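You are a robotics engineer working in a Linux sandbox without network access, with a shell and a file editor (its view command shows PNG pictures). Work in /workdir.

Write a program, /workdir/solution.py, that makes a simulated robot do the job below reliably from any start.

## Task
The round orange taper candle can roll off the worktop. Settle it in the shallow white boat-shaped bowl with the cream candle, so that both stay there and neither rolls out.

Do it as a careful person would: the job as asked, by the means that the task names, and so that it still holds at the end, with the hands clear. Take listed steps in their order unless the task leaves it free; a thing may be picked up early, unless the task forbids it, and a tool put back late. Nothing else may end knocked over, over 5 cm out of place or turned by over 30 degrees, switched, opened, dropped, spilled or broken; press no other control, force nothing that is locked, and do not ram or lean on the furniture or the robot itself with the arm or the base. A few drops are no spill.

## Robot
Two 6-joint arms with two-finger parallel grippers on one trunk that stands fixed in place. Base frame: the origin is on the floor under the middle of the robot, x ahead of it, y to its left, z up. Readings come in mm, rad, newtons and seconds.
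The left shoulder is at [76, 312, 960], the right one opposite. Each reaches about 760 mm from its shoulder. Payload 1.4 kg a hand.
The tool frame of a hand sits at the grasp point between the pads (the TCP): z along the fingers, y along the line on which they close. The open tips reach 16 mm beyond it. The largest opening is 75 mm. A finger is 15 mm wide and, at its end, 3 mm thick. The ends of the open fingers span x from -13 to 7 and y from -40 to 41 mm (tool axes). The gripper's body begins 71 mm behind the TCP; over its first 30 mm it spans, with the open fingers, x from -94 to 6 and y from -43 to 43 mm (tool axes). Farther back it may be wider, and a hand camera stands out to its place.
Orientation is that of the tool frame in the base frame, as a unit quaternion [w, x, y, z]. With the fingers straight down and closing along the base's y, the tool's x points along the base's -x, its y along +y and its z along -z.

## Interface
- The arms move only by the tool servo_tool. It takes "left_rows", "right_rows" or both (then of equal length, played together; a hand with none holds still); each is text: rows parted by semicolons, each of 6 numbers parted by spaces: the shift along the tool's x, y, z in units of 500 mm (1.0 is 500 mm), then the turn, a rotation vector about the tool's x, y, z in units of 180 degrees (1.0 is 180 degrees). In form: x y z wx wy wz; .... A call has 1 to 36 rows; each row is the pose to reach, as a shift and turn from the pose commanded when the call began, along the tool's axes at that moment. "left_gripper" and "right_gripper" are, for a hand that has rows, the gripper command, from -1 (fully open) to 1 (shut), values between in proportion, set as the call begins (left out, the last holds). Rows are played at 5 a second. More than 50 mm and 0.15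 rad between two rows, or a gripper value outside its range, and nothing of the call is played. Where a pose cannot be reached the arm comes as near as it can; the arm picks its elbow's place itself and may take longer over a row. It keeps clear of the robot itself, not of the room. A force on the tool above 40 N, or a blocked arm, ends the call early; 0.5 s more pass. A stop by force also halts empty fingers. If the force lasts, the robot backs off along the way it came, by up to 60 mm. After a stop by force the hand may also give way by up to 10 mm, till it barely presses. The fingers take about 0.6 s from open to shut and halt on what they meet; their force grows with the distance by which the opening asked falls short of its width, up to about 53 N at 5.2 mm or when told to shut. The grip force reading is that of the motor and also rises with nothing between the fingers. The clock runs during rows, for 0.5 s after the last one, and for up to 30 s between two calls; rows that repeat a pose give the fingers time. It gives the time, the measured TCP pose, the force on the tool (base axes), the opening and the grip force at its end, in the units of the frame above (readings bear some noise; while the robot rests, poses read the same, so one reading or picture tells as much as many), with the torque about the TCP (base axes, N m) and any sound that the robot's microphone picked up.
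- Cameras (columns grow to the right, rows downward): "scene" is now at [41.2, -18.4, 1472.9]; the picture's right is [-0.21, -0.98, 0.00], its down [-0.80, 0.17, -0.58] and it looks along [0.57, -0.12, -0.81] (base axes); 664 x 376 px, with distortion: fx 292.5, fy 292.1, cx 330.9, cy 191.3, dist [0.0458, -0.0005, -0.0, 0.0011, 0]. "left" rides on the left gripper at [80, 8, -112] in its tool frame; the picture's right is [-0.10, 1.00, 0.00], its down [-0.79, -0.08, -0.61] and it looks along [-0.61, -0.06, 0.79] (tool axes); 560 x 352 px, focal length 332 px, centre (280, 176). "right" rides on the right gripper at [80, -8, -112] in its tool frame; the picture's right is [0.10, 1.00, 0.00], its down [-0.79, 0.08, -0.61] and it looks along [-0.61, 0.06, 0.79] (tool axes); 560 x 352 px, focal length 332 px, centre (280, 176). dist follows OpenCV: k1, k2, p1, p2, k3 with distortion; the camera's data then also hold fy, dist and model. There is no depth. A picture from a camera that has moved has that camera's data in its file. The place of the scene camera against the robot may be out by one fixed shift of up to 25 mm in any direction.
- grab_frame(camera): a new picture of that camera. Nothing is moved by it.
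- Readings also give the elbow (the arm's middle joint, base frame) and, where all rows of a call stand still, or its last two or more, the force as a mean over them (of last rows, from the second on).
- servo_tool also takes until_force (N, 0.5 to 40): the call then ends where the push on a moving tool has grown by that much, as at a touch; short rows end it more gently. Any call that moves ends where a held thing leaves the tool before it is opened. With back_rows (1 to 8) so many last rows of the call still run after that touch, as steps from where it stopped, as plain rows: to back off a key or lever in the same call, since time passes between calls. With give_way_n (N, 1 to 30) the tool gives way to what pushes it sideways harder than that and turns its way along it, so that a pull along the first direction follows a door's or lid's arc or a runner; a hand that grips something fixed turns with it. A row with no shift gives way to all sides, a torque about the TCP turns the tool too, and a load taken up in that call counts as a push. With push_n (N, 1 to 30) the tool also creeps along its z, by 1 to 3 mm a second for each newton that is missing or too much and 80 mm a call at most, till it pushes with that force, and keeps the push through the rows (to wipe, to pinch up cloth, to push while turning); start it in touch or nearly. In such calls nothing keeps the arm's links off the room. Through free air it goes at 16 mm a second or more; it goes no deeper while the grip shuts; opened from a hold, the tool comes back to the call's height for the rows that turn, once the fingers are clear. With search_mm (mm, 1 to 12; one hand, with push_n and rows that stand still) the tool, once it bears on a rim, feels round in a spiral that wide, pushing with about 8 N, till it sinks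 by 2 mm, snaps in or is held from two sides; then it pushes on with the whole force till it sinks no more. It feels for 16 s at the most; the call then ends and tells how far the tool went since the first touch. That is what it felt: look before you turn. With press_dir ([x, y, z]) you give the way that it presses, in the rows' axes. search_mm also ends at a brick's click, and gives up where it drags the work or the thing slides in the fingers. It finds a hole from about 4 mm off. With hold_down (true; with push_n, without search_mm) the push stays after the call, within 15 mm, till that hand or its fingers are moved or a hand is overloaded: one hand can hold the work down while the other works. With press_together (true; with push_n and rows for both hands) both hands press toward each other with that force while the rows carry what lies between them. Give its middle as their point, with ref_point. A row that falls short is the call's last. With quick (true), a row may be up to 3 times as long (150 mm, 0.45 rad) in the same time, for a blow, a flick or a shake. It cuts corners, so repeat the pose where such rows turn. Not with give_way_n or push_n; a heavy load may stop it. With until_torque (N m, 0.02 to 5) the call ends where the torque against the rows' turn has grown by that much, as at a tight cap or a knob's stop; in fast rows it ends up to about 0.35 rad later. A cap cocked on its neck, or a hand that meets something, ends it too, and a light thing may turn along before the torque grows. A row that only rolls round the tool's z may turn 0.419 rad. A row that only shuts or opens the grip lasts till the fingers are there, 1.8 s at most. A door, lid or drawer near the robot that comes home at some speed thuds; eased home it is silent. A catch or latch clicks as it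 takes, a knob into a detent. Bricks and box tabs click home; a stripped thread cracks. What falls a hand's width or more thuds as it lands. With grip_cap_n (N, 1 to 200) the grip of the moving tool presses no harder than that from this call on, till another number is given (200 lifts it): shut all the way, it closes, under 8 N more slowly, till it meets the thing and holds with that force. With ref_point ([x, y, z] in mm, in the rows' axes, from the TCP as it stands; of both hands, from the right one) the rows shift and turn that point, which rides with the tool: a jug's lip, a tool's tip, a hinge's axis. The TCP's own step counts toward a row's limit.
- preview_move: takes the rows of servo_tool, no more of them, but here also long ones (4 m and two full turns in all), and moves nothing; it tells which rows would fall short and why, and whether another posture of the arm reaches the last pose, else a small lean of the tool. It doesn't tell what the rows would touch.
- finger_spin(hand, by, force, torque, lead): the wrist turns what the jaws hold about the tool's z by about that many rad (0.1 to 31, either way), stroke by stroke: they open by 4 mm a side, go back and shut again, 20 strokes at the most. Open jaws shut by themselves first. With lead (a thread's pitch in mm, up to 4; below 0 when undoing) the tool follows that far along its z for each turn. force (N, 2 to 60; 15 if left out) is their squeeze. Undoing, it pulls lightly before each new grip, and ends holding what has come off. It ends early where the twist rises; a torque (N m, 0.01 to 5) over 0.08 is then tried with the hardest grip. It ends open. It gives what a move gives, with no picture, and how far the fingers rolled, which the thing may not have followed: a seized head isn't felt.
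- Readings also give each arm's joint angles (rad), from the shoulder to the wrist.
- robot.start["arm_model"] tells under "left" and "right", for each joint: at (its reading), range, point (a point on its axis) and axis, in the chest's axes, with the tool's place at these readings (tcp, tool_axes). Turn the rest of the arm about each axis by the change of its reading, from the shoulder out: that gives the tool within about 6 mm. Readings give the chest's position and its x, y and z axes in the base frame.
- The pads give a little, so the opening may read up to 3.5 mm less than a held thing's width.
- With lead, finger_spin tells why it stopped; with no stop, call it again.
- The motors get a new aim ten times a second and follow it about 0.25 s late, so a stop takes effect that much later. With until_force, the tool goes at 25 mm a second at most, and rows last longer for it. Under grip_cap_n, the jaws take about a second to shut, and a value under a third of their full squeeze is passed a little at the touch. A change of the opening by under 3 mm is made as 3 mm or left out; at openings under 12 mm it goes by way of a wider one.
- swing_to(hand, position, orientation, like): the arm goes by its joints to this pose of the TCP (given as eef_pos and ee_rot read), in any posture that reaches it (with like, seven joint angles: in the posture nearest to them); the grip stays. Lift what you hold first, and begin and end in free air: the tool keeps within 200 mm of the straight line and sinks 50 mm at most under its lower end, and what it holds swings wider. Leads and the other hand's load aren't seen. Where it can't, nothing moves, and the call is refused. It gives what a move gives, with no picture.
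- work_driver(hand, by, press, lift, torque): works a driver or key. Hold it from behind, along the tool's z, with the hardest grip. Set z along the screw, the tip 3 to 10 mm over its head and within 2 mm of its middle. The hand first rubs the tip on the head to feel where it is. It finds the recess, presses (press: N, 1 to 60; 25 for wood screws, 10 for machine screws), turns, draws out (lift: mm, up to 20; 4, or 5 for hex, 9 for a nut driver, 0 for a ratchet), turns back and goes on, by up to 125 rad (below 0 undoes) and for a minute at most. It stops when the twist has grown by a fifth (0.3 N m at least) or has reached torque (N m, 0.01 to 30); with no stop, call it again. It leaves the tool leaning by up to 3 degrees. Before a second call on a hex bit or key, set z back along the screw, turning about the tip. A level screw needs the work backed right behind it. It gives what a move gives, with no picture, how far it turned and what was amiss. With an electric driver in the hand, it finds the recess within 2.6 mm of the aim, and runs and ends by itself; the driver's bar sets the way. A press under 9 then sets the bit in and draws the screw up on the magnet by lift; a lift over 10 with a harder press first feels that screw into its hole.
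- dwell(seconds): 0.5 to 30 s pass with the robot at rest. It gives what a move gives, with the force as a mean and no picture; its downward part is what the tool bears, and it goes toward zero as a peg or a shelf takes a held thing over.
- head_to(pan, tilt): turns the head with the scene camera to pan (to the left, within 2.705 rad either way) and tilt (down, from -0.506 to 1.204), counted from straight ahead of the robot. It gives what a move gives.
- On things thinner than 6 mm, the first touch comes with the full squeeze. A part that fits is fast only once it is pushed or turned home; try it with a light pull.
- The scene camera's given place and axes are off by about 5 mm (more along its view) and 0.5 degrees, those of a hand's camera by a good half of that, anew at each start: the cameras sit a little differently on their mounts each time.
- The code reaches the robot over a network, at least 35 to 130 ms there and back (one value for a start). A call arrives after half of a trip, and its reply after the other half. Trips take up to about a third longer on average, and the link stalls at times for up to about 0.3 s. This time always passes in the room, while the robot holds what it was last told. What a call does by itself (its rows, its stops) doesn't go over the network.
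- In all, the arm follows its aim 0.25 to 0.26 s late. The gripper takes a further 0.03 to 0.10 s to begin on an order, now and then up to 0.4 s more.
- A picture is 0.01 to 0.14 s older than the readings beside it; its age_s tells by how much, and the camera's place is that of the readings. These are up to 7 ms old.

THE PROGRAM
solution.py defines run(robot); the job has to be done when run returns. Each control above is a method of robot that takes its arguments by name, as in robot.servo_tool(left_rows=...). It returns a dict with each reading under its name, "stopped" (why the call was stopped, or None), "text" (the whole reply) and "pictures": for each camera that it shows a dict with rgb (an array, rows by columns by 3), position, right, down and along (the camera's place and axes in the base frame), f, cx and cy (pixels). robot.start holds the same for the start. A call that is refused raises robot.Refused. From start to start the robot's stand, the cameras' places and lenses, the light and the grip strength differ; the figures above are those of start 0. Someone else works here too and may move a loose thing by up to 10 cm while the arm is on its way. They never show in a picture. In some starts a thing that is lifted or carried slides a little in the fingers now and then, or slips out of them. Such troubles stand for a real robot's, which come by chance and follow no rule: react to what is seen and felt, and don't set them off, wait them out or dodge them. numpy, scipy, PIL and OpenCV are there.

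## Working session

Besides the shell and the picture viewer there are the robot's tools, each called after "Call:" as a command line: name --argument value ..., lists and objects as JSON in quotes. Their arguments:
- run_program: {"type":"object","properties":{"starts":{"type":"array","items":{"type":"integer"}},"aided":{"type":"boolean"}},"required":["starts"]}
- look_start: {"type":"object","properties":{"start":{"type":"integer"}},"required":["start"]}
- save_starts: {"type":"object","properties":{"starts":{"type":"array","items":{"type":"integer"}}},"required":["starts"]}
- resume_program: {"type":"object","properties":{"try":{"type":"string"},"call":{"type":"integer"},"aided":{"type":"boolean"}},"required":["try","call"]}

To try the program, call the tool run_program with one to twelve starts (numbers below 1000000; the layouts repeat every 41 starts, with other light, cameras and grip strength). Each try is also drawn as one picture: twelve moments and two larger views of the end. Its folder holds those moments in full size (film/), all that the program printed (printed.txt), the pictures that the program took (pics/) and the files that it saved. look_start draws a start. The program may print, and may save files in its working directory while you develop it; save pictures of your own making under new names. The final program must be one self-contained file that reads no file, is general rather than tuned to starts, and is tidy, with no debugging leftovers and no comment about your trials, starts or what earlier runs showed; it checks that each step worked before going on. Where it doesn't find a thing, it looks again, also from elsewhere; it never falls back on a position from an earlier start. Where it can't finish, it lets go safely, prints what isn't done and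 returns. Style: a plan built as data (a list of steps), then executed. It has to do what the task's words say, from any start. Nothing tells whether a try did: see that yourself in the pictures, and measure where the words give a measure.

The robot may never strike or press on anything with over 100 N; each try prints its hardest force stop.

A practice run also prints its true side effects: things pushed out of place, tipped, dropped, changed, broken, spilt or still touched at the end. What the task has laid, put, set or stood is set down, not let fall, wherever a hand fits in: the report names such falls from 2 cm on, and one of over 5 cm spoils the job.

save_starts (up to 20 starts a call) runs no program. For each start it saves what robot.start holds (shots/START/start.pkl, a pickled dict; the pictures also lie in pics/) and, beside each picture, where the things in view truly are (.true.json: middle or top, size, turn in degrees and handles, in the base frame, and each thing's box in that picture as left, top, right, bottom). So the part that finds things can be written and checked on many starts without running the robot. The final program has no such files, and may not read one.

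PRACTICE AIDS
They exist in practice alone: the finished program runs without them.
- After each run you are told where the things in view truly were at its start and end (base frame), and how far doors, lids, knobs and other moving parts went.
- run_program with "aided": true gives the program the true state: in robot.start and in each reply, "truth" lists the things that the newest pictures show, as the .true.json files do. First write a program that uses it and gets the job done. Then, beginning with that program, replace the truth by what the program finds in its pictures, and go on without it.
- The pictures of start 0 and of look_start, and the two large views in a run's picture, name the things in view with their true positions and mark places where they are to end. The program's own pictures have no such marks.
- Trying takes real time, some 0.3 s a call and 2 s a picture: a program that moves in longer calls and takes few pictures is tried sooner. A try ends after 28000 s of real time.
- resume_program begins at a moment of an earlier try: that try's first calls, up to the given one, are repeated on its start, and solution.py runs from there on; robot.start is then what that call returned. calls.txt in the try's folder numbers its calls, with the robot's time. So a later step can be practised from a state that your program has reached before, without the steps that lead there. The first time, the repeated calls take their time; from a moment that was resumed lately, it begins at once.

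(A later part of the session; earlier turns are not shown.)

```bash
cd /workdir/dev && cat p5_debug.py p6_faults.py t_plan.py; cat ../runs/011_start19/printed.txt | cut -c1-220 | head -120
```

```text
# ---- DEBUG
import pickle as _pk, time as _tm, copy as _cp, traceback as _tb
np.set_printoptions(precision=1, suppress=True, linewidth=250)
_LOG = []
_d = lambda v, k: np.r_[v[:k], np.degrees(v[k:])]
_absorb, _run = absorb, run
_T = {}
def absorb(p):
    b = p.belief; pre = (b.mean.copy(), b.cov.copy(), set(b.known), b.holder)
    seen = _absorb(p)
    _LOG.append(dict(camera=p.camera, data=p.data, reading={k: v for k, v in b.reading.items() if k != 'pictures'}, pre=pre, post=(b.mean.copy(), b.cov.copy(), set(b.known), b.holder), truth=_T.get('t')))
    sup = ' '.join('%s%s:%d/%.2f' % (t[:2], '' if t in seen else '!', *Outline(p, t, b.mean).support(b.mean)) for t in THINGS if t in b.known)
    m, a = (x[0] for x in b.line('candle')); rel = line_values(*(x[0] for x in carried(undone(b.frame('bowl')), b.line('candle'))))
    tr = ''
    if _T.get('t'):
        th = _T['t']['things'] if isinstance(_T['t'], dict) else _T['t']
        tr = ' TRUE ' + ' '.join(str([round(v) for v in t['centre']]) + '%d/%d' % (t['yaw'], t['tilt']) for t in th if 'candle' in t['name'] or 'bowl' in t['name'])
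    print('   #%d %s t=%.0f' % (len(_LOG) - 1, p.camera, b.reading['t']), sup, 'h', b['height'], 'bowl', _d(b['bowl'], 2), 'cand', _d(line_values(m, a), 3), 'inbowl', _d(rel, 3), ('hold %s' % _d(b['candle'], 3)) if b.holder else '', tr)
    return seen
def _wrap(cls, name, show):
    f = getattr(cls, name)
    def g(self, *a, **k):
        t = _tm.process_time()
        if show is None: print(name, *[_d(x, 3) if isinstance(x, np.ndarray) and len(x) > 3 else x for x in a])
        r = f(self, *a, **k)
        if show: print('   ', name, show(self, a, r), '(%.1fs)' % (_tm.process_time() - t))
        return r
    setattr(cls, name, g)
for _n in 'survey calibrate reach grip lift lower_into_bowl lower_onto_worktop release open_up withdraw stand_by stays_at_rest'.split(): _wrap(Job, _n, None)
_wrap(Planner, 'plan_bowl', lambda s, a, r: (a, _d(r[0], 3), _d(r[1], 3), round(r[2], 1), 'J', np.degrees(s.belief[a[0]][:6])))
_wrap(Planner, 'goal_in_bowl', lambda s, a, r: (np.degrees(r[0]), _d(r[1], 3), round(r[2], 1)))
_wrap(Planner, 'goal_lying', lambda s, a, r: (np.degrees(r[0]), round(r[1], 1)))
_wrap(Planner, 'plan_spot', lambda s, a, r: _d(r, 2))
_wrap(Planner, 'plan_shift', lambda s, a, r: (a[0], _d(r[0], 3), round(r[1], 1)))
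_wrap(Planner, 'plan_route', lambda s, a, r: None if r is None else s.room_along(a[0], r[None, ::6], a[2])[0].round())
_wrap(Job, 'send', lambda s, a, r: (len(a[1]), 'err', np.diff(s.planner.links(a[0], np.array([a[1][-1], s.belief.joints(a[0])]))[0], axis=0)[0], 'F', s.belief.reading[a[0] + '_wrist_force'], 'gap', s.belief.gap(a[0])))
_wrap(Job, 'set_fingers', lambda s, a, r: (a, s.belief.gap(a[0]), s.belief.reading[a[0] + '_finger_force']))
class _Proxy:
    def __init__(s, r): s._r = r
    def __getattr__(s, n): return getattr(s._r, n)
    def grab_frame(s, **k):
        r = s._r.grab_frame(**k); _T['t'] = r.get('truth'); return r
def run(robot):
    try: _run(_Proxy(robot))
    except Exception: _tb.print_exc(); print(_tb.format_exc())
    finally: _pk.dump((robot.start, _LOG), open('log.pkl', 'wb'))


# ---- FAULTS (debug only)
_KEYS = {0: (296.6, -246.5, 1030.1, 236.5, 462.8, 1034.4, 41.2, -18.4, 1472.9, 292.5), 1: (306.6, -297.7, 884.2, 307.8, 301.1, 885.3, 49.5, -18.8, 1482.9, 294.6), 2: (307.3, -298.4, 882.8, 302.0, 300.2, 888.6, 38.3, -37.7, 1476.6, 276.1), 3: (300.1, -245.9, 1034.0, 236.6, 463.1, 1034.4, 40.6, -25.1, 1474.0, 309.2), 4: (304.7, -302.2, 884.3, 306.2, 302.2, 885.1, 47.4, -14.5, 1479.1, 297.9), 5: (306.8, -297.7, 884.4, 306.7, 300.2, 885.3, 40.0, -27.4, 1474.2, 263.2), 6: (300.5, -245.8, 1034.6, 306.0, 301.0, 1028.7, 52.6, 13.2, 1485.9, 251.1), 7: (306.4, -302.9, 884.5, 306.2, 302.5, 885.8, 51.7, -22.4, 1486.9, 302.3), 8: (303.0, -299.5, 884.4, 306.8, 302.4, 885.0, 41.8, -41.8, 1482.7, 306.9), 9: (300.1, -245.7, 1034.3, 305.9, 299.8, 1033.3, 50.7, 5.9, 1482.3, 225.3), 10: (305.4, -300.3, 884.4, 307.0, 300.1, 885.1, 40.0, -37.4, 1478.3, 267.4), 11: (305.4, -298.7, 883.8, 306.8, 299.6, 884.2, 43.4, -20.7, 1476.0, 241.8), 12: (300.1, -245.8, 1034.2,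 234.7, 459.8, 1035.0, 54.5, -4.1, 1487.3, 303.1), 13: (306.1, -299.6, 884.1, 307.0, 301.8, 884.9, 56.7, -24.2, 1495.5, 264.3), 14: (305.0, -298.5, 884.1, 305.9, 300.0, 885.1, 37.7, -36.7, 1475.4, 249.4), 15: (308.0, -300.9, 884.8, 308.7, 302.5, 884.7, 46.4, -8.8, 1477.2, 224.8), 16: (305.9, -299.2, 884.2, 306.7, 299.4, 884.6, 50.8, -28.1, 1487.8, 225.9), 17: (307.1, -298.0, 884.4, 306.9, 299.9, 885.2, 34.9, -47.2, 1478.1, 292.1), 18: (306.0, -302.0, 884.4, 306.1, 298.1, 884.9, 61.4, -11.5, 1500.1, 222.9), 19: (307.0, -300.3, 884.8, 307.9, 297.6, 885.4, 40.1, -47.9, 1484.5, 295.9), 20: (307.5, -299.8, 884.6, 306.7, 298.1, 885.5, 45.2, -45.4, 1489.4, 298.7), 21: (304.9, -302.4, 884.2, 306.0, 298.0, 884.5, 34.6, -42.0, 1474.9, 289.4), 22: (306.1, -300.4, 884.2, 306.4, 298.2, 884.9, 52.2, -29.9, 1490.7, 291.2), 23: (306.3, -299.3, 884.3, 307.0, 299.7, 884.9, 42.5, 4.2, 1472.4, 293.6), 24: (306.8, -302.6, 884.5, 305.5, 298.3, 885.1, 45.0, -9.2, 1475.5, 239.3), 25: (305.8, -302.5, 884.1, 306.4, 300.5, 884.4, 34.5, -33.0, 1470.6, 257.8), 26: (305.9, -297.8, 884.5, 306.4, 300.2, 885.3, 39.0, -36.7, 1476.9, 281.6), 27: (307.8, -302.0, 884.6, 394.0, 299.4, 891.7, 49.3, 0.3, 1480.1, 307.0), 28: (306.1, -302.1, 884.5, 305.9, 298.8, 884.7, 47.1, -12.0, 1478.4, 289.3), 29: (306.4, -299.8, 884.5, 307.4, 300.4, 885.0, 52.4, 9.5, 1485.0, 223.6), 30: (306.8, -302.5, 884.3, 305.6, 300.0, 885.1, 24.7, -49.2, 1469.8, 232.7), 31: (303.8, -302.3, 884.3, 306.0, 297.2, 884.4, 41.0, -41.6, 1481.7, 223.5), 32: (305.4, -300.0, 884.5, 307.5, 300.3, 884.9, 45.6, -43.5, 1488.7, 226.2), 33: (308.0, -300.4, 885.1, 305.7, 300.9, 885.8, 51.2, -20.7, 1485.7, 253.7), 34: (306.9, -299.0, 884.7, 306.5, 300.1, 885.1, 49.9, -16.7, 1482.9, 234.3), 35: (307.0, -302.8, 884.2, 305.7, 300.4, 885.3, 31.0, -33.4, 1467.6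, 228.0), 36: (307.0, -302.2, 884.6, 398.2, 300.5, 895.5, 60.6, -7.2, 1497.9, 258.4), 37: (306.2, -300.3, 884.6, 305.3, 302.3, 884.9, 57.7, -14.7, 1494.1, 310.4), 38: (307.1, -299.2, 884.4, 303.5, 298.0, 887.2, 45.7, -14.7, 1477.3, 239.6), 39: (306.4, -302.8, 884.5, 307.3, 299.5, 885.2, 57.6, -13.0, 1493.6, 294.4)}

_SCEN = SCENARIOS
_F = {}
def _once(cls, name, tag, before=None, after=None):
    f = getattr(cls, name)
    def g(self, *a, **k):
        s = _F.get('s'); hit = s and s[0] == tag
        if hit and before: _F['s'] = None; print('FAULT', s); before(self, s, *a)
        r = f(self, *a, **k)
        if hit and after: _F['s'] = None; print('FAULT', s); after(self, s, *a)
        return r
    setattr(cls, name, g)
def _shift_candle(j, s, *a): j.belief.mean[AT['candle']] += [s[1], s[2], 0, s[3] * DEG, 0]
def _shift_bowl(j, s, *a): j.belief.mean[AT['bowl']] += [s[1], s[2], s[3] * DEG]
def _drop(j, s, side, *a):
    j.set_fingers(side, 35); j.set_fingers(side, 0); j.check_hold()
def _drop_on_way(j, s, side, lay):
    j.travel(side, j.planner.goal_in_bowl(side, lay)[0], 28, CAREFUL, s[1]); _drop(j, s, side)
def _displace(j, s, side):
    b, p = j.belief, j.planner
    spot = np.array([s[1], s[2], s[3] * DEG]); mover = s[4]
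    if mover not in j.calibrated: j.calibrate(mover)
    for f, *a in j.picking(mover, p.plan_shift(mover, spot)[0]) + [(j.lower_onto_worktop, mover, spot)] + j.leaving(mover): f(*a)
    j.calibrated = {side}; print('DISPLACED')
_once(Job, 'reach', 'candle', before=_shift_candle)
_once(Job, 'lower_into_bowl', 'bowl', before=_shift_bowl)
_once(Job, 'lift', 'drop', after=_drop)
_once(Job, 'lower_into_bowl', 'way', before=_drop_on_way)
_once(Job, 'calibrate', 'displace', after=_displace)
_run2 = run
def run(robot):
    s = robot.start; p = np.array([*s['right_eef_pos'],*s['left_eef_pos'],*s['pictures']['scene']['position'],s['pictures']['scene']['f']])
    i = min(_KEYS, key=lambda k: np.linalg.norm(p - _KEYS[k])); _F['s'] = _SCEN.get(i); print('scenario', i, _F['s'])
    _run2(robot)
import sys,pickle,json,time,numpy as np
open('S.py','w').write(''.join(open(f).read() for f in ('p1_model.py','p2_see.py','p3_plan.py')))
import S,dbg
np.set_printoptions(precision=1,suppress=True,linewidth=220)
d=lambda v,k:np.r_[v[:k],np.degrees(v[k:])]
for i in eval(sys.argv[1]):
    st=pickle.load(open(f'../shots/{i}/start.pkl','rb')); T=json.load(open(f'../shots/{i}/pics/000_scene.true.json'))['things']
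    b=S.Belief(st); c=T[1]['centre']; D=S.DEG
    b.reset('height',920,[1]); b.reset('bowl',[c[0],c[1],52.5*D],[1]*3); b.reset('worktop',[c[0]-232,c[1]-174,0],[1]*3); b.reset('cream',[-50.3,28,63,146*D,24.4*D],[1]*5); b.reset('candle',[c[0]-160,c[1]+257,8.6,np.pi,-1.4*D],[1]*5); b.known={'bowl','cream','candle','worktop'}
    t=time.time(); P=S.Planner(b); print('start',i,c,round(time.time()-t,1))
    t=time.time(); q=P.plan_view('right',np.r_[c[:2],990]); print(' view',np.degrees(q),P.links('right',q)[0],round(time.time()-t,1))
    t=time.time(); r=P.plan_route('right',q,75,55); print(' route',None if r is None else P.room_along('right',r[None,::10],75),round(time.time()-t,1))
    for direct in (1,1,0):
        t=time.time(); hold,lay,cost=P.plan_bowl('right',direct); q,cb=P.rate_in_bowl('right',lay[None],hold)
        room=P.clear_above('right',*P.arm('right',q,32),(0,20))
        ql,cl=P.goal_lying('right',b.line('candle'),hold)
        print(' plan',direct,'hold',d(hold,3),'lay',d(lay,3),'cost %.1f %.1f %.1f'%(cost,cb[0],cl),np.degrees(q[0]),np.degrees(ql),{k:round(float(v[0])) for k,v in room.items() if v[0]<30},round(time.time()-t,1))
    t=time.time(); spot,cs=P.plan_spot([('right',hold)]); print(' spot',d(spot,2),round(cs,1),round(time.time()-t,1))
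    for side in S.SIDES:
        t=time.time(); h,cs=P.plan_shift(side,spot); print(' shift',side,d(h,3),round(cs,1),round(time.time()-t,1))
scenario 19 ('bowl', -40, 70, 10)
survey
   #0 scene t=0 bo:76/0.97 ca:64/0.98 cr:63/1.00 wo:30/0.97 h [927.] bowl [ 615.2 -212.1   50.5] cand [ 452.6   43.3  935.6 -179.4   -1.4] inbowl [ 93.5 287.8   8.6 130.1  -1.4]   TRUE [475, 49, 929]-90/92 [635, -208, 96
calibrate right
    plan_route [12. 17. 23. 30. 36. 42. 48. 47. 48. 62. 52. 52. 53. 56. 61. 65.] (2.0s)
    send (21, 'err', array([-2.6,  1.1, -0.7]), 'F', [0.6, -0.6, -2.2], 'gap', 75.0) (0.0s)
   #1 scene t=15 bo:61/0.89 ca:64/0.98 cr:64/1.00 wo:42/0.98 h [927.9] bowl [ 615.5 -211.3   50.9] cand [ 453.    43.3  936.5 -179.4   -1.4] inbowl [ 95.2 286.6   8.6 129.7  -1.4]   TRUE [475, 49, 929]-90/92 [635, -208, 
   #2 right t=15 bo:55/0.96 ca:47/1.00 cr:64/0.70 wo!:12/1.00 h [929.7] bowl [ 629.7 -207.5   51.3] cand [ 469.5   46.9  938.4 -179.3   -1.4] inbowl [ 98.3 284.2   8.7 129.5  -1.4]   TRUE [475, 49, 929]-90/92 [635, -208,
    plan_bowl (('right', True), array([ 31.8,   0. , -11.4,   0. , -34.4]), array([  11.7,  -26.4,   46.8, -174. ,   -6.5,   34.8]), np.float64(-0.3), 'J', array([ 0. , -0.1, -0.1,  3. , -2.9,  0.1])) (16.3s)
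reach right [ 31.8   0.  -11.4   0.  -34.4]
    set_fingers (('right', 42.0), 42.0, 0.1) (0.0s)
    goal_lying (array([ 42.7,  49.7,  44.1,  53.2, 113.3,  37.6]), np.float64(0.0)) (0.0s)
    plan_route [65. 65. 62. 64. 65. 65. 65. 65. 65. 65. 65. 65. 65. 65. 53. 38.] (1.9s)
    send (19, 'err', array([ 3.5, -1.7, -2.1]), 'F', [-2.9, -3.7, -1.5], 'gap', 42.0) (0.0s)
   #3 scene t=44 bo:56/0.98 ca!:10/0.60 cr:64/0.98 wo:29/1.00 h [929.7] bowl [ 629.5 -207.6   51.3] cand [ 469.4   47.1  938.4 -179.3   -1.4] inbowl [ 98.8 284.1   8.7 129.4  -1.4]   TRUE [475, 49, 929]-90/92 [635, -208,
   #4 right t=44 bo:18/0.94 ca:39/1.00 cr!:0/0.00 wo!:0/0.00 h [928.9] bowl [ 629.8 -207.    51.5] cand [ 465.4   49.1  937.4 -179.5   -1.4] inbowl [ 97.8 288.2   8.5 129.   -1.4]   TRUE [475, 49, 929]-90/92 [635, -208, 
    goal_lying (array([ 43.6,  50.2,  43.1,  54.7, 114. ,  38.3]), np.float64(0.0)) (0.0s)
    send (8, 'err', array([-1.4, -2.1,  0.1]), 'F', [-4.4, -5.0, -1.6], 'gap', 42.0) (0.0s)
    send (3, 'err', array([1.5, 1.5, 2.9]), 'F', [-1.9, -0.9, -0.2], 'gap', 42.0) (0.0s)
    send (3, 'err', array([ 1.1,  0.5, -2.6]), 'F', [-2.8, -2.2, -1.3], 'gap', 42.0) (0.0s)
   #5 scene t=53 bo:67/0.97 ca:15/0.93 cr:64/0.98 wo:30/1.00 h [929.1] bowl [ 629.8 -206.4   51.6] cand [ 465.    48.6  937.5 -179.1   -1.4] inbowl [ 97.4 287.5   8.4 129.3  -1.4]   TRUE [475, 49, 929]-90/92 [635, -208, 
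   #6 right t=53 bo!:11/0.64 ca:43/1.00 cr!:0/0.00 wo!:0/0.00 h [929.1] bowl [ 629.7 -206.6   51.6] cand [ 465.2   47.6  937.5 -179.6   -1.4] inbowl [ 96.9 286.9   8.4 128.8  -1.4]   TRUE [475, 49, 929]-90/92 [635, -208,
    goal_lying (array([ 43.5,  49.9,  43.7,  54.5, 114.1,  38.5]), np.float64(0.0)) (0.0s)
    send (6, 'err', array([-0.7, -0.8,  0.4]), 'F', [0.6, 0.4, 1.9], 'gap', 42.0) (0.0s)
    send (3, 'err', array([-0.5, -0. , -0.9]), 'F', [-1.8, -2.4, 0.4], 'gap', 42.0) (0.0s)
   #7 scene t=58 bo:71/0.94 ca!:7/0.86 cr:64/1.00 wo:30/0.97 h [929.2] bowl [ 629.6 -206.4   51.6] cand [ 465.3   47.6  937.6 -179.6   -1.4] inbowl [ 97.1 286.6   8.4 128.7  -1.4]   TRUE [475, 49, 929]-90/92 [635, -208, 
   #8 right t=58 bo!:11/0.36 ca:45/1.00 cr!:0/0.00 wo!:0/0.00 h [929.2] bowl [ 629.7 -206.4   51.6] cand [ 465.6   47.7  937.6 -179.6   -1.4] inbowl [ 97.4 286.4   8.4 128.7  -1.4]   TRUE [475, 49, 929]-90/92 [635, -208,
grip right
    set_fingers (('right', 0), 17.9, 55.8) (0.0s)
lift right
    send (3, 'err', array([-0.4, -1.4, -4.2]), 'F', [0.1, 0.3, -0.3], 'gap', 17.9) (0.0s)
    send (3, 'err', array([-0. , -0. , -3.6]), 'F', [0.5, 0.7, -1.4], 'gap', 17.9) (0.0s)
    send (8, 'err', array([-0.5, -1.5,  1.7]), 'F', [-4.5, -5.0, -3.0], 'gap', 17.9) (0.0s)
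   #9 scene t=66 bo:63/1.00 ca!:11/0.73 cr:64/0.98 wo:32/0.97 h [929.2] bowl [ 629.7 -206.5   51.6] cand [ 459.6   44.   965.2 -179.6   -1.3] inbowl [ 90.7 288.8  36.  128.8  -1.3] hold [ 30.1   0.  -11.4   0.  -34.1]  T
   #10 right t=66 bo!:13/1.00 ca:25/1.00 cr!:0/0.00 wo!:0/0.00 h [929.2] bowl [ 629.7 -206.6   51.6] cand [ 459.6   44.3  965.4 -179.9   -1.3] inbowl [ 91.  289.1  36.2 128.5  -1.3] hold [ 30.    0.2 -11.4   0.3 -34.1]  
FAULT ('bowl', -40, 70, 10)
lower_into_bowl right [  11.7  -26.4   46.8 -174.    -6.5   34.8]
    goal_in_bowl (array([ 20.2,  33.9,  73.5,  18.7,  82. , -52.2]), array([  13.2,  -25.6,   47. , -173.1,   -6.5,   33.4]), np.float64(-0.6)) (0.8s)
    plan_route [27. 39. 31. 25. 24. 29. 27. 32. 30. 19. 47. 39. 31. 26. 15.  3.] (2.4s)
    send (30, 'err', array([-3.4,  0.2,  3.4]), 'F', [-3.5, -1.1, -1.1], 'gap', 17.9) (0.0s)
   #11 scene t=79 bo:31/0.97 ca:24/1.00 cr:58/1.00 wo:28/1.00 h [929.2] bowl [ 614.6 -189.9   20.5] cand [ 582.3 -143.  1083.1 -116.7   -8.1] inbowl [ -13.9   55.2  153.9 -137.2   -8.1] hold [ 27.1   0.2  -9.5   0.3 -34.
   #12 right t=79 bo!:16/0.19 ca:25/1.00 cr!:0/0.00 wo!:0/0.00 h [929.2] bowl [ 614.6 -189.9   20.5] cand [ 582.1 -143.2 1083.1 -116.4   -8.4] inbowl [ -14.2   55.1  153.9 -136.9   -8.4] hold [ 27.3   0.3  -9.8   0.2 -33
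    goal_in_bowl (array([ 18.7,  48.8,  43.7,  37.8, 112.6, -12.4]), array([  20.6,   -4.5,   54. , -183.2,  -11. ,   23.8]), np.float64(2.5)) (0.9s)
    plan_route [18. 20. 23. 25. 29. 34. 22. 25. 27. 31. 29. 27. 22. 17. 11.  3.] (2.4s)
    send (21, 'err', array([2.6, 1.9, 1.9]), 'F', [0.9, 1.1, 1.6], 'gap', 17.7) (0.0s)
   #13 scene t=92 bo:30/0.83 ca:15/1.00 cr!:0/0.00 wo:23/1.00 h [929.2] bowl [ 614.7 -189.7   20.5] cand [ 634.3 -177.9 1016.6 -162.3  -15.1] inbowl [ 22.5   4.2  87.4 177.2 -15.1] hold [ 27.    0.2  -9.6   0.1 -33.8]  T
   #14 right t=92 bo!:25/0.16 ca:24/1.00 cr!:0/0.00 wo!:0/0.00 h [929.2] bowl [ 614.7 -189.7   20.5] cand [ 634.1 -177.8 1016.6 -162.7  -14.4] inbowl [ 22.3   4.3  87.4 176.8 -14.4] hold [ 27.1   0.3  -9.8   0.2 -34.7]  
    goal_in_bowl (array([ 17.8,  48.6,  42.9,  39. , 109.1,  -9.6]), array([  20.4,   -2.6,   54. , -184.7,  -10.6,   19.3]), np.float64(1.9)) (0.8s)
    plan_route [16. 15. 14. 13. 12. 11. 10. 10. 10.  9.  9.  8.  7.  6.  5.  4.] (2.2s)
    send (9, 'err', array([ 3.9, -0.7, 15.8]), 'F', [-3.9, -1.6, 0.2], 'gap', 17.7) (0.0s)
    send (3, 'err', array([ 3.9,  2. , 16. ]), 'F', [1.1, 1.3, 5.4], 'gap', 17.7) (0.0s)
   #15 scene t=101 bo:31/0.77 ca!:13/0.92 cr!:0/0.00 wo:23/1.00 h [929.2] bowl [ 614.6 -189.8   20.4] cand [ 644.8 -182.8  998.2 -164.7  -14. ] inbowl [ 30.7  -4.   69.1 174.9 -14. ] hold [ 27.1   0.3  -9.8   0.2 -34.7] 
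   #16 right t=101 bo!:22/0.05 ca:25/1.00 cr!:2/1.00 wo!:0/0.00 h [929.2] bowl [ 614.6 -189.8   20.4] cand [ 644.9 -183.4  998.4 -164.7  -14.2] inbowl [ 30.6  -4.6  69.2 174.9 -14.2] hold [ 27.2  -0.4  -9.7   0.3 -34.5] 
    goal_in_bowl (array([ 17.2,  48.3,  43.1,  39. , 106.4,  -8.2]), array([  21.3,   -0.5,   53.9, -184.7,  -11.2,   16.4]), np.float64(1.7)) (0.8s)
    plan_route [ 1.  2.  3.  5.  7.  8.  8.  8.  9.  9. 10.  9.  7.  6.  5.  4.] (2.3s)
    send (10, 'err', array([ 8.4, -1.5, 12.3]), 'F', [3.3, 1.7, 7.3], 'gap', 17.7) (0.0s)
    send (3, 'err', array([-0.6,  0.1, 13.5]), 'F', [4.6, 0.9, 11.2], 'gap', 17.7) (0.0s)
   #17 scene t=112 bo:32/0.78 ca!:12/0.33 cr!:0/0.00 wo:23/1.00 h [929.1] bowl [ 614.6 -189.9   20.4] cand [ 643.7 -180.7  996.2 -164.1  -14.1] inbowl [ 30.5  -1.5  67.1 175.5 -14.1] hold [ 27.1  -0.4  -9.7   0.3 -34.5] 
   #18 right t=112 bo!:22/0.05 ca:24/1.00 cr!:5/0.00 wo!:0/0.00 h [929.1] bowl [ 614.6 -189.9   20.4] cand [ 643.4 -180.6  996.1 -164.   -14.4] inbowl [ 30.2  -1.3  67.  175.6 -14.4] hold [ 27.3  -0.1  -9.8   0.3 -34.2] 
    goal_in_bowl (array([ 16.7,  48.2,  43.2,  38.6, 105.5,  -6.6]), array([  22.4,   -0.4,   53.9, -185.7,  -12.1,   14.6]), np.float64(1.3)) (0.9s)
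    plan_route [1. 2. 3. 4. 6. 7. 7. 7. 7. 8. 8. 7. 6. 6. 5. 4.] (2.3s)
    send (8, 'err', array([ 7.6, -0.5,  9.7]), 'F', [3.6, 0.6, 9.2], 'gap', 17.7) (0.0s)
    send (3, 'err', array([-1.2,  0.6, 11.4]), 'F', [3.6, 1.4, 12.8], 'gap', 17.7) (0.0s)
   #19 scene t=122 bo:32/0.75 ca!:11/0.09 cr!:0/0.00 wo:23/1.00 h [929.1] bowl [ 614.6 -189.8   20.4] cand [ 643.4 -180.5  994.2 -164.1  -14.4] inbowl [ 30.2  -1.3  65.1 175.6 -14.4] hold [ 27.3  -0.1  -9.8   0.3 -34.3] 
   #20 right t=122 bo!:22/0.05 ca:25/1.00 cr!:7/0.00 wo!:0/0.00 h [929.1] bowl [ 614.6 -189.8   20.4] cand [ 643.3 -180.7  994.1 -164.   -14.5] inbowl [ 30.   -1.5  65.  175.6 -14.5] hold [ 27.6  -0.3  -9.9   0.2 -34.1] 
release right
open_up right
    set_fingers (('right', 32.0), 31.6, 0.1) (0.0s)
withdraw right
    send (3, 'err', array([ 1.5,  0.5, -0.9]), 'F', [-7.7, -1.7, 3.0], 'gap', 31.6) (0.0s)
    send (15, 'err', array([ -1.7,  -2.6, -29. ]), 'F', [1.8, 1.2, 2.1], 'gap', 31.6) (0.0s)
stand_by right
    plan_route [ 6. 21. 36. 50. 60. 65. 65. 65. 65. 61. 48. 41. 41. 48. 59. 65.] (2.1s)
    send (19, 'err', array([-1. , -2.1,  2.6]), 'F', [1.5, 2.3, 2.9], 'gap', 31.6) (0.0s)
survey
   #21 scene t=139 bo:57/0.98 ca:64/0.88 cr:38/0.00 wo:43/1.00 h [929.3] bowl [ 625.8 -198.1   54.4] cand [ 607.4 -172.9 1005.4 -173.    15.5] inbowl [  9.8  29.7  76.1 132.6  15.5]   TRUE [652, -183, 980]-55/111 [633, -
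   #22 right t=139 bo:46/0.96 ca:64/0.81 cr!:32/0.06 wo:17/1.00 h [929.6] bowl [ 623.1 -199.6   53.4] cand [ 609.5 -194.7 1004.6 -151.4   24.3] inbowl [ -4.2  13.9  75.  155.2  24.3]   TRUE [652, -183, 980]-55/111 [633, 
stays_at_rest
   #23 scene t=149 bo:57/0.93 ca:64/0.88 cr:49/0.98 wo:43/1.00 h [929.7] bowl [ 623.  -199.4   53.5] cand [ 595.1 -177.1 1006.1 -175.5   19.4] inbowl [  1.4  35.7  76.5 131.   19.4]   TRUE [652, -183, 980]-55/111 [633, -
   #24 right t=149 bo:46/0.98 ca:33/0.88 cr!:59/0.03 wo:17/1.00 h [929.7] bowl [ 623.  -199.5   53.5] cand [ 694.4 -148.9  938.3 -152.2   -1.4] inbowl [ 83.1 -27.3   8.6 154.3  -1.4]   TRUE [652, -183, 980]-55/111 [633, 
survey
   #25 scene t=149 bo:57/0.95 ca:64/0.88 cr:48/1.00 wo:43/1.00 h [929.8] bowl [ 623.  -199.4   53.5] cand [ 605.3 -176.1 1002.8 -173.    15.8] inbowl [  8.3  28.   73.  133.4  15.8]   TRUE [652, -183, 980]-55/111 [633, -
   #26 right t=149 bo:46/0.93 ca:33/0.91 cr!:58/0.03 wo:17/1.00 h [929.8] bowl [ 622.9 -199.4   53.5] cand [ 693.2 -149.2  938.4 -152.2   -1.4] inbowl [ 82.2 -26.6   8.6 154.3  -1.4]   TRUE [652, -183, 980]-55/111 [633, 
stays_at_rest
   #27 scene t=165 bo:57/0.95 ca:64/0.88 cr:53/0.94 wo:43/1.00 h [929.9] bowl [ 622.8 -199.4   53.5] cand [ 600.9 -176.4 1004.4 -174.5   17.8] inbowl [  5.5  31.3  74.6 132.   17.8]   TRUE [652, -183, 980]-55/111 [633, -
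   #28 right t=165 bo:46/0.96 ca:64/0.88 cr!:58/0.02 wo:17/1.00 h [929.9] bowl [ 621.4 -199.9   53.4] cand [ 639.5 -177.  1000.9 -150.5  -11.2] inbowl [ 29.1  -0.8  71.  156.1 -11.2]   TRUE [652, -183, 980]-55/111 [633, 
survey
   #29 scene t=165 bo:57/0.96 ca:56/0.95 cr:52/0.94 wo:43/1.00 h [929.9] bowl [ 620.6 -200.2   53.4] cand [ 641.  -175.7  987.9 -151.6  -16.8] inbowl [ 31.8  -1.8  58.  155.  -16.8]   TRUE [652, -183, 980]-55/111 [633, -
   #30 right t=165 bo:45/0.96 ca:61/0.89 cr!:58/0.03 wo:17/1.00 h [929.7] bowl [ 620.9 -200.1   53.4] cand [ 642.2 -175.7  987.2 -150.5  -17.9] inbowl [ 32.3  -2.6  57.5 156.1 -17.9]   TRUE [652, -183, 980]-55/111 [633, 
stays_at_rest
   #31 scene t=175 bo:57/0.95 ca:56/0.98 cr:56/0.93 wo:43/1.00 h [929.7] bowl [ 620.9 -200.1   53.4] cand [ 640.9 -176.3  986.3 -151.1  -18.4] inbowl [ 31.   -1.9  56.6 155.4 -18.4]   TRUE [652, -183, 980]-55/111 [633, -
   #32 right t=175 bo:46/0.96 ca:61/0.85 cr!:58/0.00 wo:17/1.00 h [929.6] bowl [ 621.1 -200.    53.4] cand [ 641.8 -176.   986.2 -150.5  -18.8] inbowl [ 31.6  -2.3  56.6 156.1 -18.8]   TRUE [652, -183, 980]-55/111 [633, 
Done: both candles lie at rest in the bowl.
```

```bash
cd /workdir/dev && for s in 25 26; do echo == $s; grep -n -E "plan_bowl|plan_spot|plan_shift|Setback|DISPL|FAULT|Done|Not done" ../runs/011_start$s/printed.txt | cut -c1-230 | head -16; done; echo; grep -h -E "plan_bowl|plan_spot|plan_shift" ../runs/0{09,10}_start*/printed.txt | cut -c1-200
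```

```text
== 25
9:FAULT ('displace', 110, 640, 200, 'left')
15:    plan_shift ('left', array([ 13.8,   0. ,   1.3,   0. , -33.1]), np.float64(0.0)) (2.0s)
70:DISPLACED
71:    plan_bowl (('right', True), array([ -7.6,   0. ,  16.6,   0. , -39.3]), array([-28.6, -32.9,  68.5, 167.7,   7.4,  26.1]), np.float64(276.3), 'J', array([ 0.1, -0.1, -0.1, -2. ,  0.4, -4.5])) (15.1s)
72:    plan_bowl (('right', False), array([ 28.7,   0. ,  -7.5,   0. , -31.8]), array([  15. ,  -25.1,   48.1, -170.1,   -6.5,   36.2]), np.float64(-0.3), 'J', array([ 0.1, -0.1, -0.1, -2. ,  0.4, -4.5])) (10.7s)
73:    plan_spot [ 75.  325.1 201.4] (1.2s)
74:    plan_shift ('right', array([ -4.5,   0. ,  14.2,   0. , -40. ]), np.float64(260.4)) (2.0s)
75:    plan_shift ('left', array([ 13.4,   0. ,   1. ,   0. , -34.9]), np.float64(0.0)) (2.0s)
81:    plan_bowl (('right', True), array([-42.5,   0. ,  36.5,   0. , -31.7]), array([ -4.6, -26.1,  54.1, 168.7,  -7. ,   5.3]), np.float64(260.3), 'J', array([ 0.1, -0.1, -0.1, -2. ,  0.4, -4.5])) (14.2s)
82:    plan_bowl (('right', False), array([ 25. ,   0. ,  -2.9,   0. , -27.4]), array([  19.4,  -24.6,   49. , -171.6,  -10.3,   35. ]), np.float64(-0.3), 'J', array([ 0.1, -0.1, -0.1, -2. ,  0.4, -4.5])) (9.1s)
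83:    plan_spot [ 75.  245.1 216.5] (1.0s)
84:    plan_shift ('right', array([-79. ,   0. ,  46.1,   0. , -24.6]), np.float64(239.8)) (1.7s)
85:    plan_shift ('left', array([ 47.8,   0. , -29.6,   0. , -40. ]), np.float64(40.0)) (1.6s)
86:Setback: the candle or the bowl is out of reach
91:    plan_bowl (('right', True), array([-38.2,   0. ,  34.7,   0. , -32.6]), array([ 24.2,  21.7,  57.3, 158.4,  -7.6,  24.3]), np.float64(270.1), 'J', array([ 0.1, -0.2, -0.1, -2. ,  0.3, -4.5])) (13.0s)
92:    plan_bowl (('right', False), array([ 31.2,   0. ,  -9.7,   0. , -32.6]), array([  14. ,  -26.3,   47.6, -171.2,   -6.2,   40.5]), np.float64(-0.2), 'J', array([ 0.1, -0.2, -0.1, -2. ,  0.3, -4.5])) (9.0s)
== 26
9:FAULT ('displace', 170, 470, 140, 'right')
10:    plan_shift ('right', array([ 38.7,   0. , -22.1,   0. , -40. ]), np.float64(249.2)) (2.2s)
61:DISPLACED
62:    plan_bowl (('right', True), array([ -6.7,   0. ,  11.8,   0. , -18.2]), array([  -0. ,  -25.4,   57.6, -159.8,    8.6,   37.3]), np.float64(184.7), 'J', array([ 0.2, -0.4, -0.1, -0.3,  1.4,  4.7])) (15.2s)
63:    plan_bowl (('right', False), array([ 28.8,   0. ,  -6.6,   0. , -30.2]), array([  14.8,  -26.4,   47.9, -174.6,   -8.9,   33.8]), np.float64(-0.3), 'J', array([ 0.2, -0.4, -0.1, -0.3,  1.4,  4.7])) (10.4s)
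64:    plan_spot [  75.   320.  -158.5] (1.2s)
65:    plan_shift ('right', array([ 66.2,   0. , -44. ,   0. , -39.4]), np.float64(195.7)) (2.0s)
66:    plan_shift ('left', array([ 13.5,   0. ,   1.1,   0. , -34.4]), np.float64(0.0)) (1.9s)
72:    plan_bowl (('right', True), array([ 27.9,   0. ,  -5.5,   0. , -29.3]), array([  16.3,  -17.5,   49.3, -160.9,   -3. ,   34.2]), np.float64(230.0), 'J', array([ 0.2, -0.4, -0.1, -0.3,  1.4,  4.6])) (13.9s)
73:    plan_bowl (('right', False), array([ 26.2,   0. ,  -5.3,   0. , -30.6]), array([  16.9,  -25.9,   48.6, -172.2,   -9. ,   33.9]), np.float64(-0.3), 'J', array([ 0.2, -0.4, -0.1, -0.3,  1.4,  4.6])) (9.0s)
74:    plan_spot [ 75.  245.8 215.9] (1.0s)
75:    plan_shift ('right', array([-82.5,   0. ,  36.2,   0. , -17.9]), np.float64(241.7)) (1.5s)
76:    plan_shift ('left', array([ 45.4,   0. , -26. ,   0. , -38.7]), np.float64(37.6)) (1.5s)
77:Setback: the candle or the bowl is out of reach
82:    plan_bowl (('right', True), array([-40.9,   0. ,  34.4,   0. , -30.7]), array([  -2.1,  -16.4,   54.3, -172.1,    4. ,   38.8]), np.float64(164.4), 'J', array([ 0.2, -0.5, -0.1, -0.3,  1.4,  4.7])) (13.3s)
83:    plan_bowl (('right', False), array([ 24.8,   0. ,  -2.9,   0. , -27.6]), array([  18.9,  -25.7,   48.8, -173.6,  -11.4,   34.3]), np.float64(-0.3), 'J', array([ 0.2, -0.5, -0.1, -0.3,  1.4,  4.7])) (8.6s)

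    plan_bowl (('right', True), array([-45. ,   0. ,  48.2,   0. , -40. ]), array([ -13.7,  -22.6,   58.1, -197.5,   -3.8,    0.9]), np.float64(20.4), 'J', array([ 0.1,  0. , -0. , -1. , -0.4, -1.8]))
    plan_bowl (('right', False), array([ 28.6,   0. ,  -7.8,   0. , -32.3]), array([  27.2,  -17.3,   54. , -162.2,  -13.3,   43.4]), np.float64(0.3), 'J', array([ 0.1,  0. , -0. , -1. , -0.4, -1.8]))
    plan_spot [ 75.  283.2 201.6] (1.1s)
    plan_shift ('right', array([-58.6,   0. ,  59.6,   0. , -40. ]), np.float64(2.8)) (2.0s)
    plan_shift ('left', array([-60.1,   0. ,  57.6,   0. , -38.1]), np.float64(2.8)) (1.9s)
    plan_bowl (('right', True), array([ 34.5,   0. , -16.1,   0. , -37.5]), array([  18.3,  -20.4,   52.2, -166.4,   -8.9,   42.4]), np.float64(0.4), 'J', array([ 0.1, -0.2, -0.3, -0.7, -0.2, -1.9])) 
    plan_bowl (('right', True), array([ 29.7,   0. , -14.5,   0. , -40. ]), array([  16.3,  -17. ,   53.9, -171.1,   -4.9,   40.7]), np.float64(7.0), 'J', array([-0.1, -0.1, -0.1, -1.4,  0.3,  3.9])) 
    plan_bowl (('right', True), array([-26.4,   0. ,  32.2,   0. , -39.6]), array([ -17.4,  -33.3,   61.4, -195.3,   -4.8,   10. ]), np.float64(17.6), 'J', array([-0. ,  0.3,  0.2,  3.4, -1.7,  3.9]))
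    plan_bowl (('right', False), array([ 26.2,   0. ,  -4.6,   0. , -29.5]), array([  23.3,  -21.8,   50.6, -166.4,  -11.1,   41.1]), np.float64(-0.1), 'J', array([-0. ,  0.3,  0.2,  3.4, -1.7,  3.9])
    plan_spot [  75.   286.1 -158.5] (1.0s)
    plan_shift ('right', array([-56.7,   0. ,  58. ,   0. , -40. ]), np.float64(2.7)) (1.6s)
    plan_shift ('left', array([-56.8,   0. ,  58. ,   0. , -39.9]), np.float64(2.7)) (1.6s)
    plan_bowl (('right', True), array([ 29.6,   0. ,  -8.9,   0. , -32.9]), array([  19.1,  -23. ,   50. , -168.7,   -9. ,   41.2]), np.float64(-0.0), 'J', array([ 0.2,  0.2,  0.1,  3.8, -1.3,  4.2]))
    plan_bowl (('right', True), array([-19.3,   0. ,  26.6,   0. , -40. ]), array([-20. , -30.9,  54.7, 169.2,   3.7,  15. ]), np.float64(10.0), 'J', array([-0. ,  0.1,  0. , -2.5,  0.5,  0.6])) (15.3
    plan_bowl (('right', True), array([ 35.9,   0. , -17.9,   0. , -38.2]), array([   8.7,  -28.1,   47.2, -178. ,   -6.5,   32.4]), np.float64(-0.1), 'J', array([-0.1,  0. ,  0. , -1.9, -2.6,  7.4]))
    plan_bowl (('right', True), array([ 28. ,   0. , -13.1,   0. , -40. ]), array([   7.7,  -18. ,   54.1, -174.7,    1.6,   38.5]), np.float64(7.1), 'J', array([-0.1,  0. ,  0.1, -5. , -0.6,  2.7])) 
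    plan_bowl (('right', True), array([ 37.2,   0. , -20.1,   0. , -39.3]), array([  9.1, -26.8,  47. , 183.7,  -6.3,  32.4]), np.float64(-0.1), 'J', array([ 0. , -0.2, -0.1, -1.5, -0.7,  0.8])) (16.3
    plan_bowl (('right', True), array([ 27.2,   0. , -12.4,   0. , -40. ]), array([   7.2,  -16.8,   53.9, -177.7,    1.1,   23.8]), np.float64(8.4), 'J', array([-0.1,  0.2,  0.1, -2.5, -1. ,  1.9])) 
    plan_bowl (('right', True), array([ 34.6,   0. , -16.4,   0. , -37.7]), array([   7.4,  -27.4,   46.9, -174.3,   -2.9,   29.2]), np.float64(-0.2), 'J', array([-0. ,  0.1,  0.1, -0.6, -1.5,  3.3]))
    plan_bowl (('right', True), array([ 27.3,   0. , -12.5,   0. , -40. ]), array([  8.9, -17.5,  54. , 185.9,   1. ,  31.7]), np.float64(3.8), 'J', array([-0.1, -0.2, -0.2, -2. ,  0.6,  3. ])) (15.9s
    plan_bowl (('right', True), array([ 29.8,   0. ,  -8.8,   0. , -32.6]), array([  12.8,  -27.1,   47.2, -174.8,   -7.4,   25.4]), np.float64(-0.3), 'J', array([ 0. ,  0.2,  0.2,  4.4, -0.4, -2.1]))
    plan_bowl (('right', True), array([ 29.3,   0. , -14.2,   0. , -40. ]), array([  11.8,  -19.1,   54. , -170.6,   -0.8,   38.1]), np.float64(0.7), 'J', array([-0. , -0. ,  0. ,  1.7, -0.5, -0.8])) 
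    plan_spot [ 110.2  430.5 -165.2] (1.2s)
    plan_bowl (('right', True), array([ 29.8,   0. , -14.6,   0. , -40. ]), array([ 20.9, -20.6,  54.1, 183.8, -11.3,  32. ]), np.float64(2.1), 'J', array([ 0.3,  0. ,  0. ,  2.4, -1. , -0.8])) (15.0s
    plan_bowl (('right', True), array([-43.8,   0. ,  47.2,   0. , -40. ]), array([-12.2, -24.3,  54.1, 162.3,  -6.3,  -4. ]), np.float64(17.7), 'J', array([ 0. ,  0.2,  0.1, -1.5, -0.9,  1.8])) (16.2
    plan_bowl (('right', False), array([ 37.7,   0. , -20.8,   0. , -39.6]), array([  16.2,  -20.2,   53.6, -165.4,   -9. ,   43. ]), np.float64(0.6), 'J', array([ 0. ,  0.2,  0.1, -1.5, -0.9,  1.8]))
    plan_spot [  75.   287.8 -158.5] (1.3s)
    plan_shift ('right', array([-56.5,   0. ,  57.2,   0. , -39.6]), np.float64(2.7)) (2.2s)
    plan_shift ('left', array([-56.5,   0. ,  57.9,   0. , -40. ]), np.float64(2.7)) (2.1s)
    plan_bowl (('right', True), array([ 31.5,   0. , -12.4,   0. , -35.9]), array([  21.6,  -20.3,   52. , -166.3,   -9.9,   42.1]), np.float64(0.3), 'J', array([ 0.2, -0.4, -0.1, -0.3, -0.9,  2.1])) 
    plan_bowl (('right', True), array([ 30.7,   0. , -15.4,   0. , -40. ]), array([  18.3,  -18.4,   53.9, -170.1,   -6.9,   39.6]), np.float64(5.8), 'J', array([-0.1,  0.1,  0.1,  0.6, -0.3,  3.9])) 
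    plan_bowl (('right', True), array([-45.4,   0. ,  48.5,   0. , -40. ]), array([  -3.9,  -26.8,   46.7, -185.6,   -3.4,   29.7]), np.float64(29.6), 'J', array([ 0. ,  0. ,  0. , -3.6, -0.2,  0.4]))
    plan_bowl (('right', False), array([ 36.7,   0. , -20.1,   0. , -39.7]), array([  24.2,  -15.2,   54.1, -160.9,  -12.4,   42.8]), np.float64(2.7), 'J', array([ 0. ,  0. ,  0. , -3.6, -0.2,  0.4]))
    plan_spot [ 75.  286.3 201.6] (1.2s)
    plan_shift ('right', array([-58.3,   0. ,  59.4,   0. , -40. ]), np.float64(2.8)) (2.2s)
    plan_shift ('left', array([-58.3,   0. ,  57.4,   0. , -38.8]), np.float64(2.7)) (2.1s)
    plan_bowl (('right', True), array([ 37.4,   0. , -20. ,   0. , -39.1]), array([  19.8,  -16.1,   54.1, -162.3,  -11.4,   42.7]), np.float64(1.2), 'J', array([ 0.2, -0.4, -0.1, -2.8,  0.1,  0.6])) 
    plan_bowl (('right', True), array([ 27.2,   0. , -12.4,   0. , -40. ]), array([   9.3,  -17. ,   53.9, -174.3,    0.5,   29.7]), np.float64(6.1), 'J', array([-0.1,  0.2,  0.2,  2.1,  0.4,  3.3])) 
    plan_bowl (('right', True), array([ 31.1,   0. , -10.2,   0. , -33.4]), array([  13.1,  -27.1,   48. , -179.4,  -11. ,   23.2]), np.float64(-0.2), 'J', array([ 0. , -0.1, -0.1, -0.3,  0.5, -2.3]))
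    plan_bowl (('right', True), array([ 32.6,   0. , -19.5,   0. , -42.5]), array([  8.9, -21.5,  53.1, 180.6,  -4.6,  15. ]), np.float64(6.2), 'J', array([-0. ,  0.1,  0.1, -1. ,  0.4,  0.1])) (16.3s
```

```bash
cd /workdir/dev && grep -h -E "^   #[0-9]+ (right|left)" ../runs/0{09,10}_start*/printed.txt | grep -o -E "bo!:[0-9]+/[0-9.]+" | sed 's/bo!://' | awk -F/ '$1>=14' | sort -t/ -k2 -n | tr '\n' ' '; echo; grep -h -E "^   #[0-9]+ scene" ../runs/0{09,10}_start*/printed.txt | grep -o -E "bo!?:[0-9]+/[0-9.]+" | sed 's/bo!*://' | sort -t/ -k1 -n | head -30 | tr '\n' ' '; nproc; cat ed.py
```

```text
18/0.00 29/0.03 19/0.05 20/0.05 20/0.05 27/0.07 14/0.14 16/0.19 16/0.25 14/0.29 14/0.29 27/0.30 16/0.31 29/0.31 15/0.33 15/0.33 15/0.33 18/0.33 17/0.35 14/0.36 14/0.36 19/0.37 19/0.37 19/0.37 16/0.38 16/0.38 16/0.38 21/0.38 23/0.39 20/0.40 20/0.45 23/0.52 18/0.56 
0/0.00 0/0.00 13/1.00 13/1.00 15/1.00 16/1.00 19/1.00 23/1.00 23/1.00 26/0.88 29/0.93 29/1.00 30/1.00 30/1.00 31/0.84 32/0.84 32/0.84 32/0.88 32/0.88 33/0.82 33/0.88 33/0.91 33/0.94 33/0.94 33/0.94 33/0.97 34/0.85 34/1.00 34/1.00 35/0.91 2
def sub(f,a,b):
    s=open(f).read(); assert s.count(a)==1,(f,a,s.count(a)); open(f,'w').write(s.replace(a,b))
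def between(f,a,b,new):
    s=open(f).read(); i=s.index(a); j=s.index(b,i); open(f,'w').write(s[:i]+new+s[j:])
```

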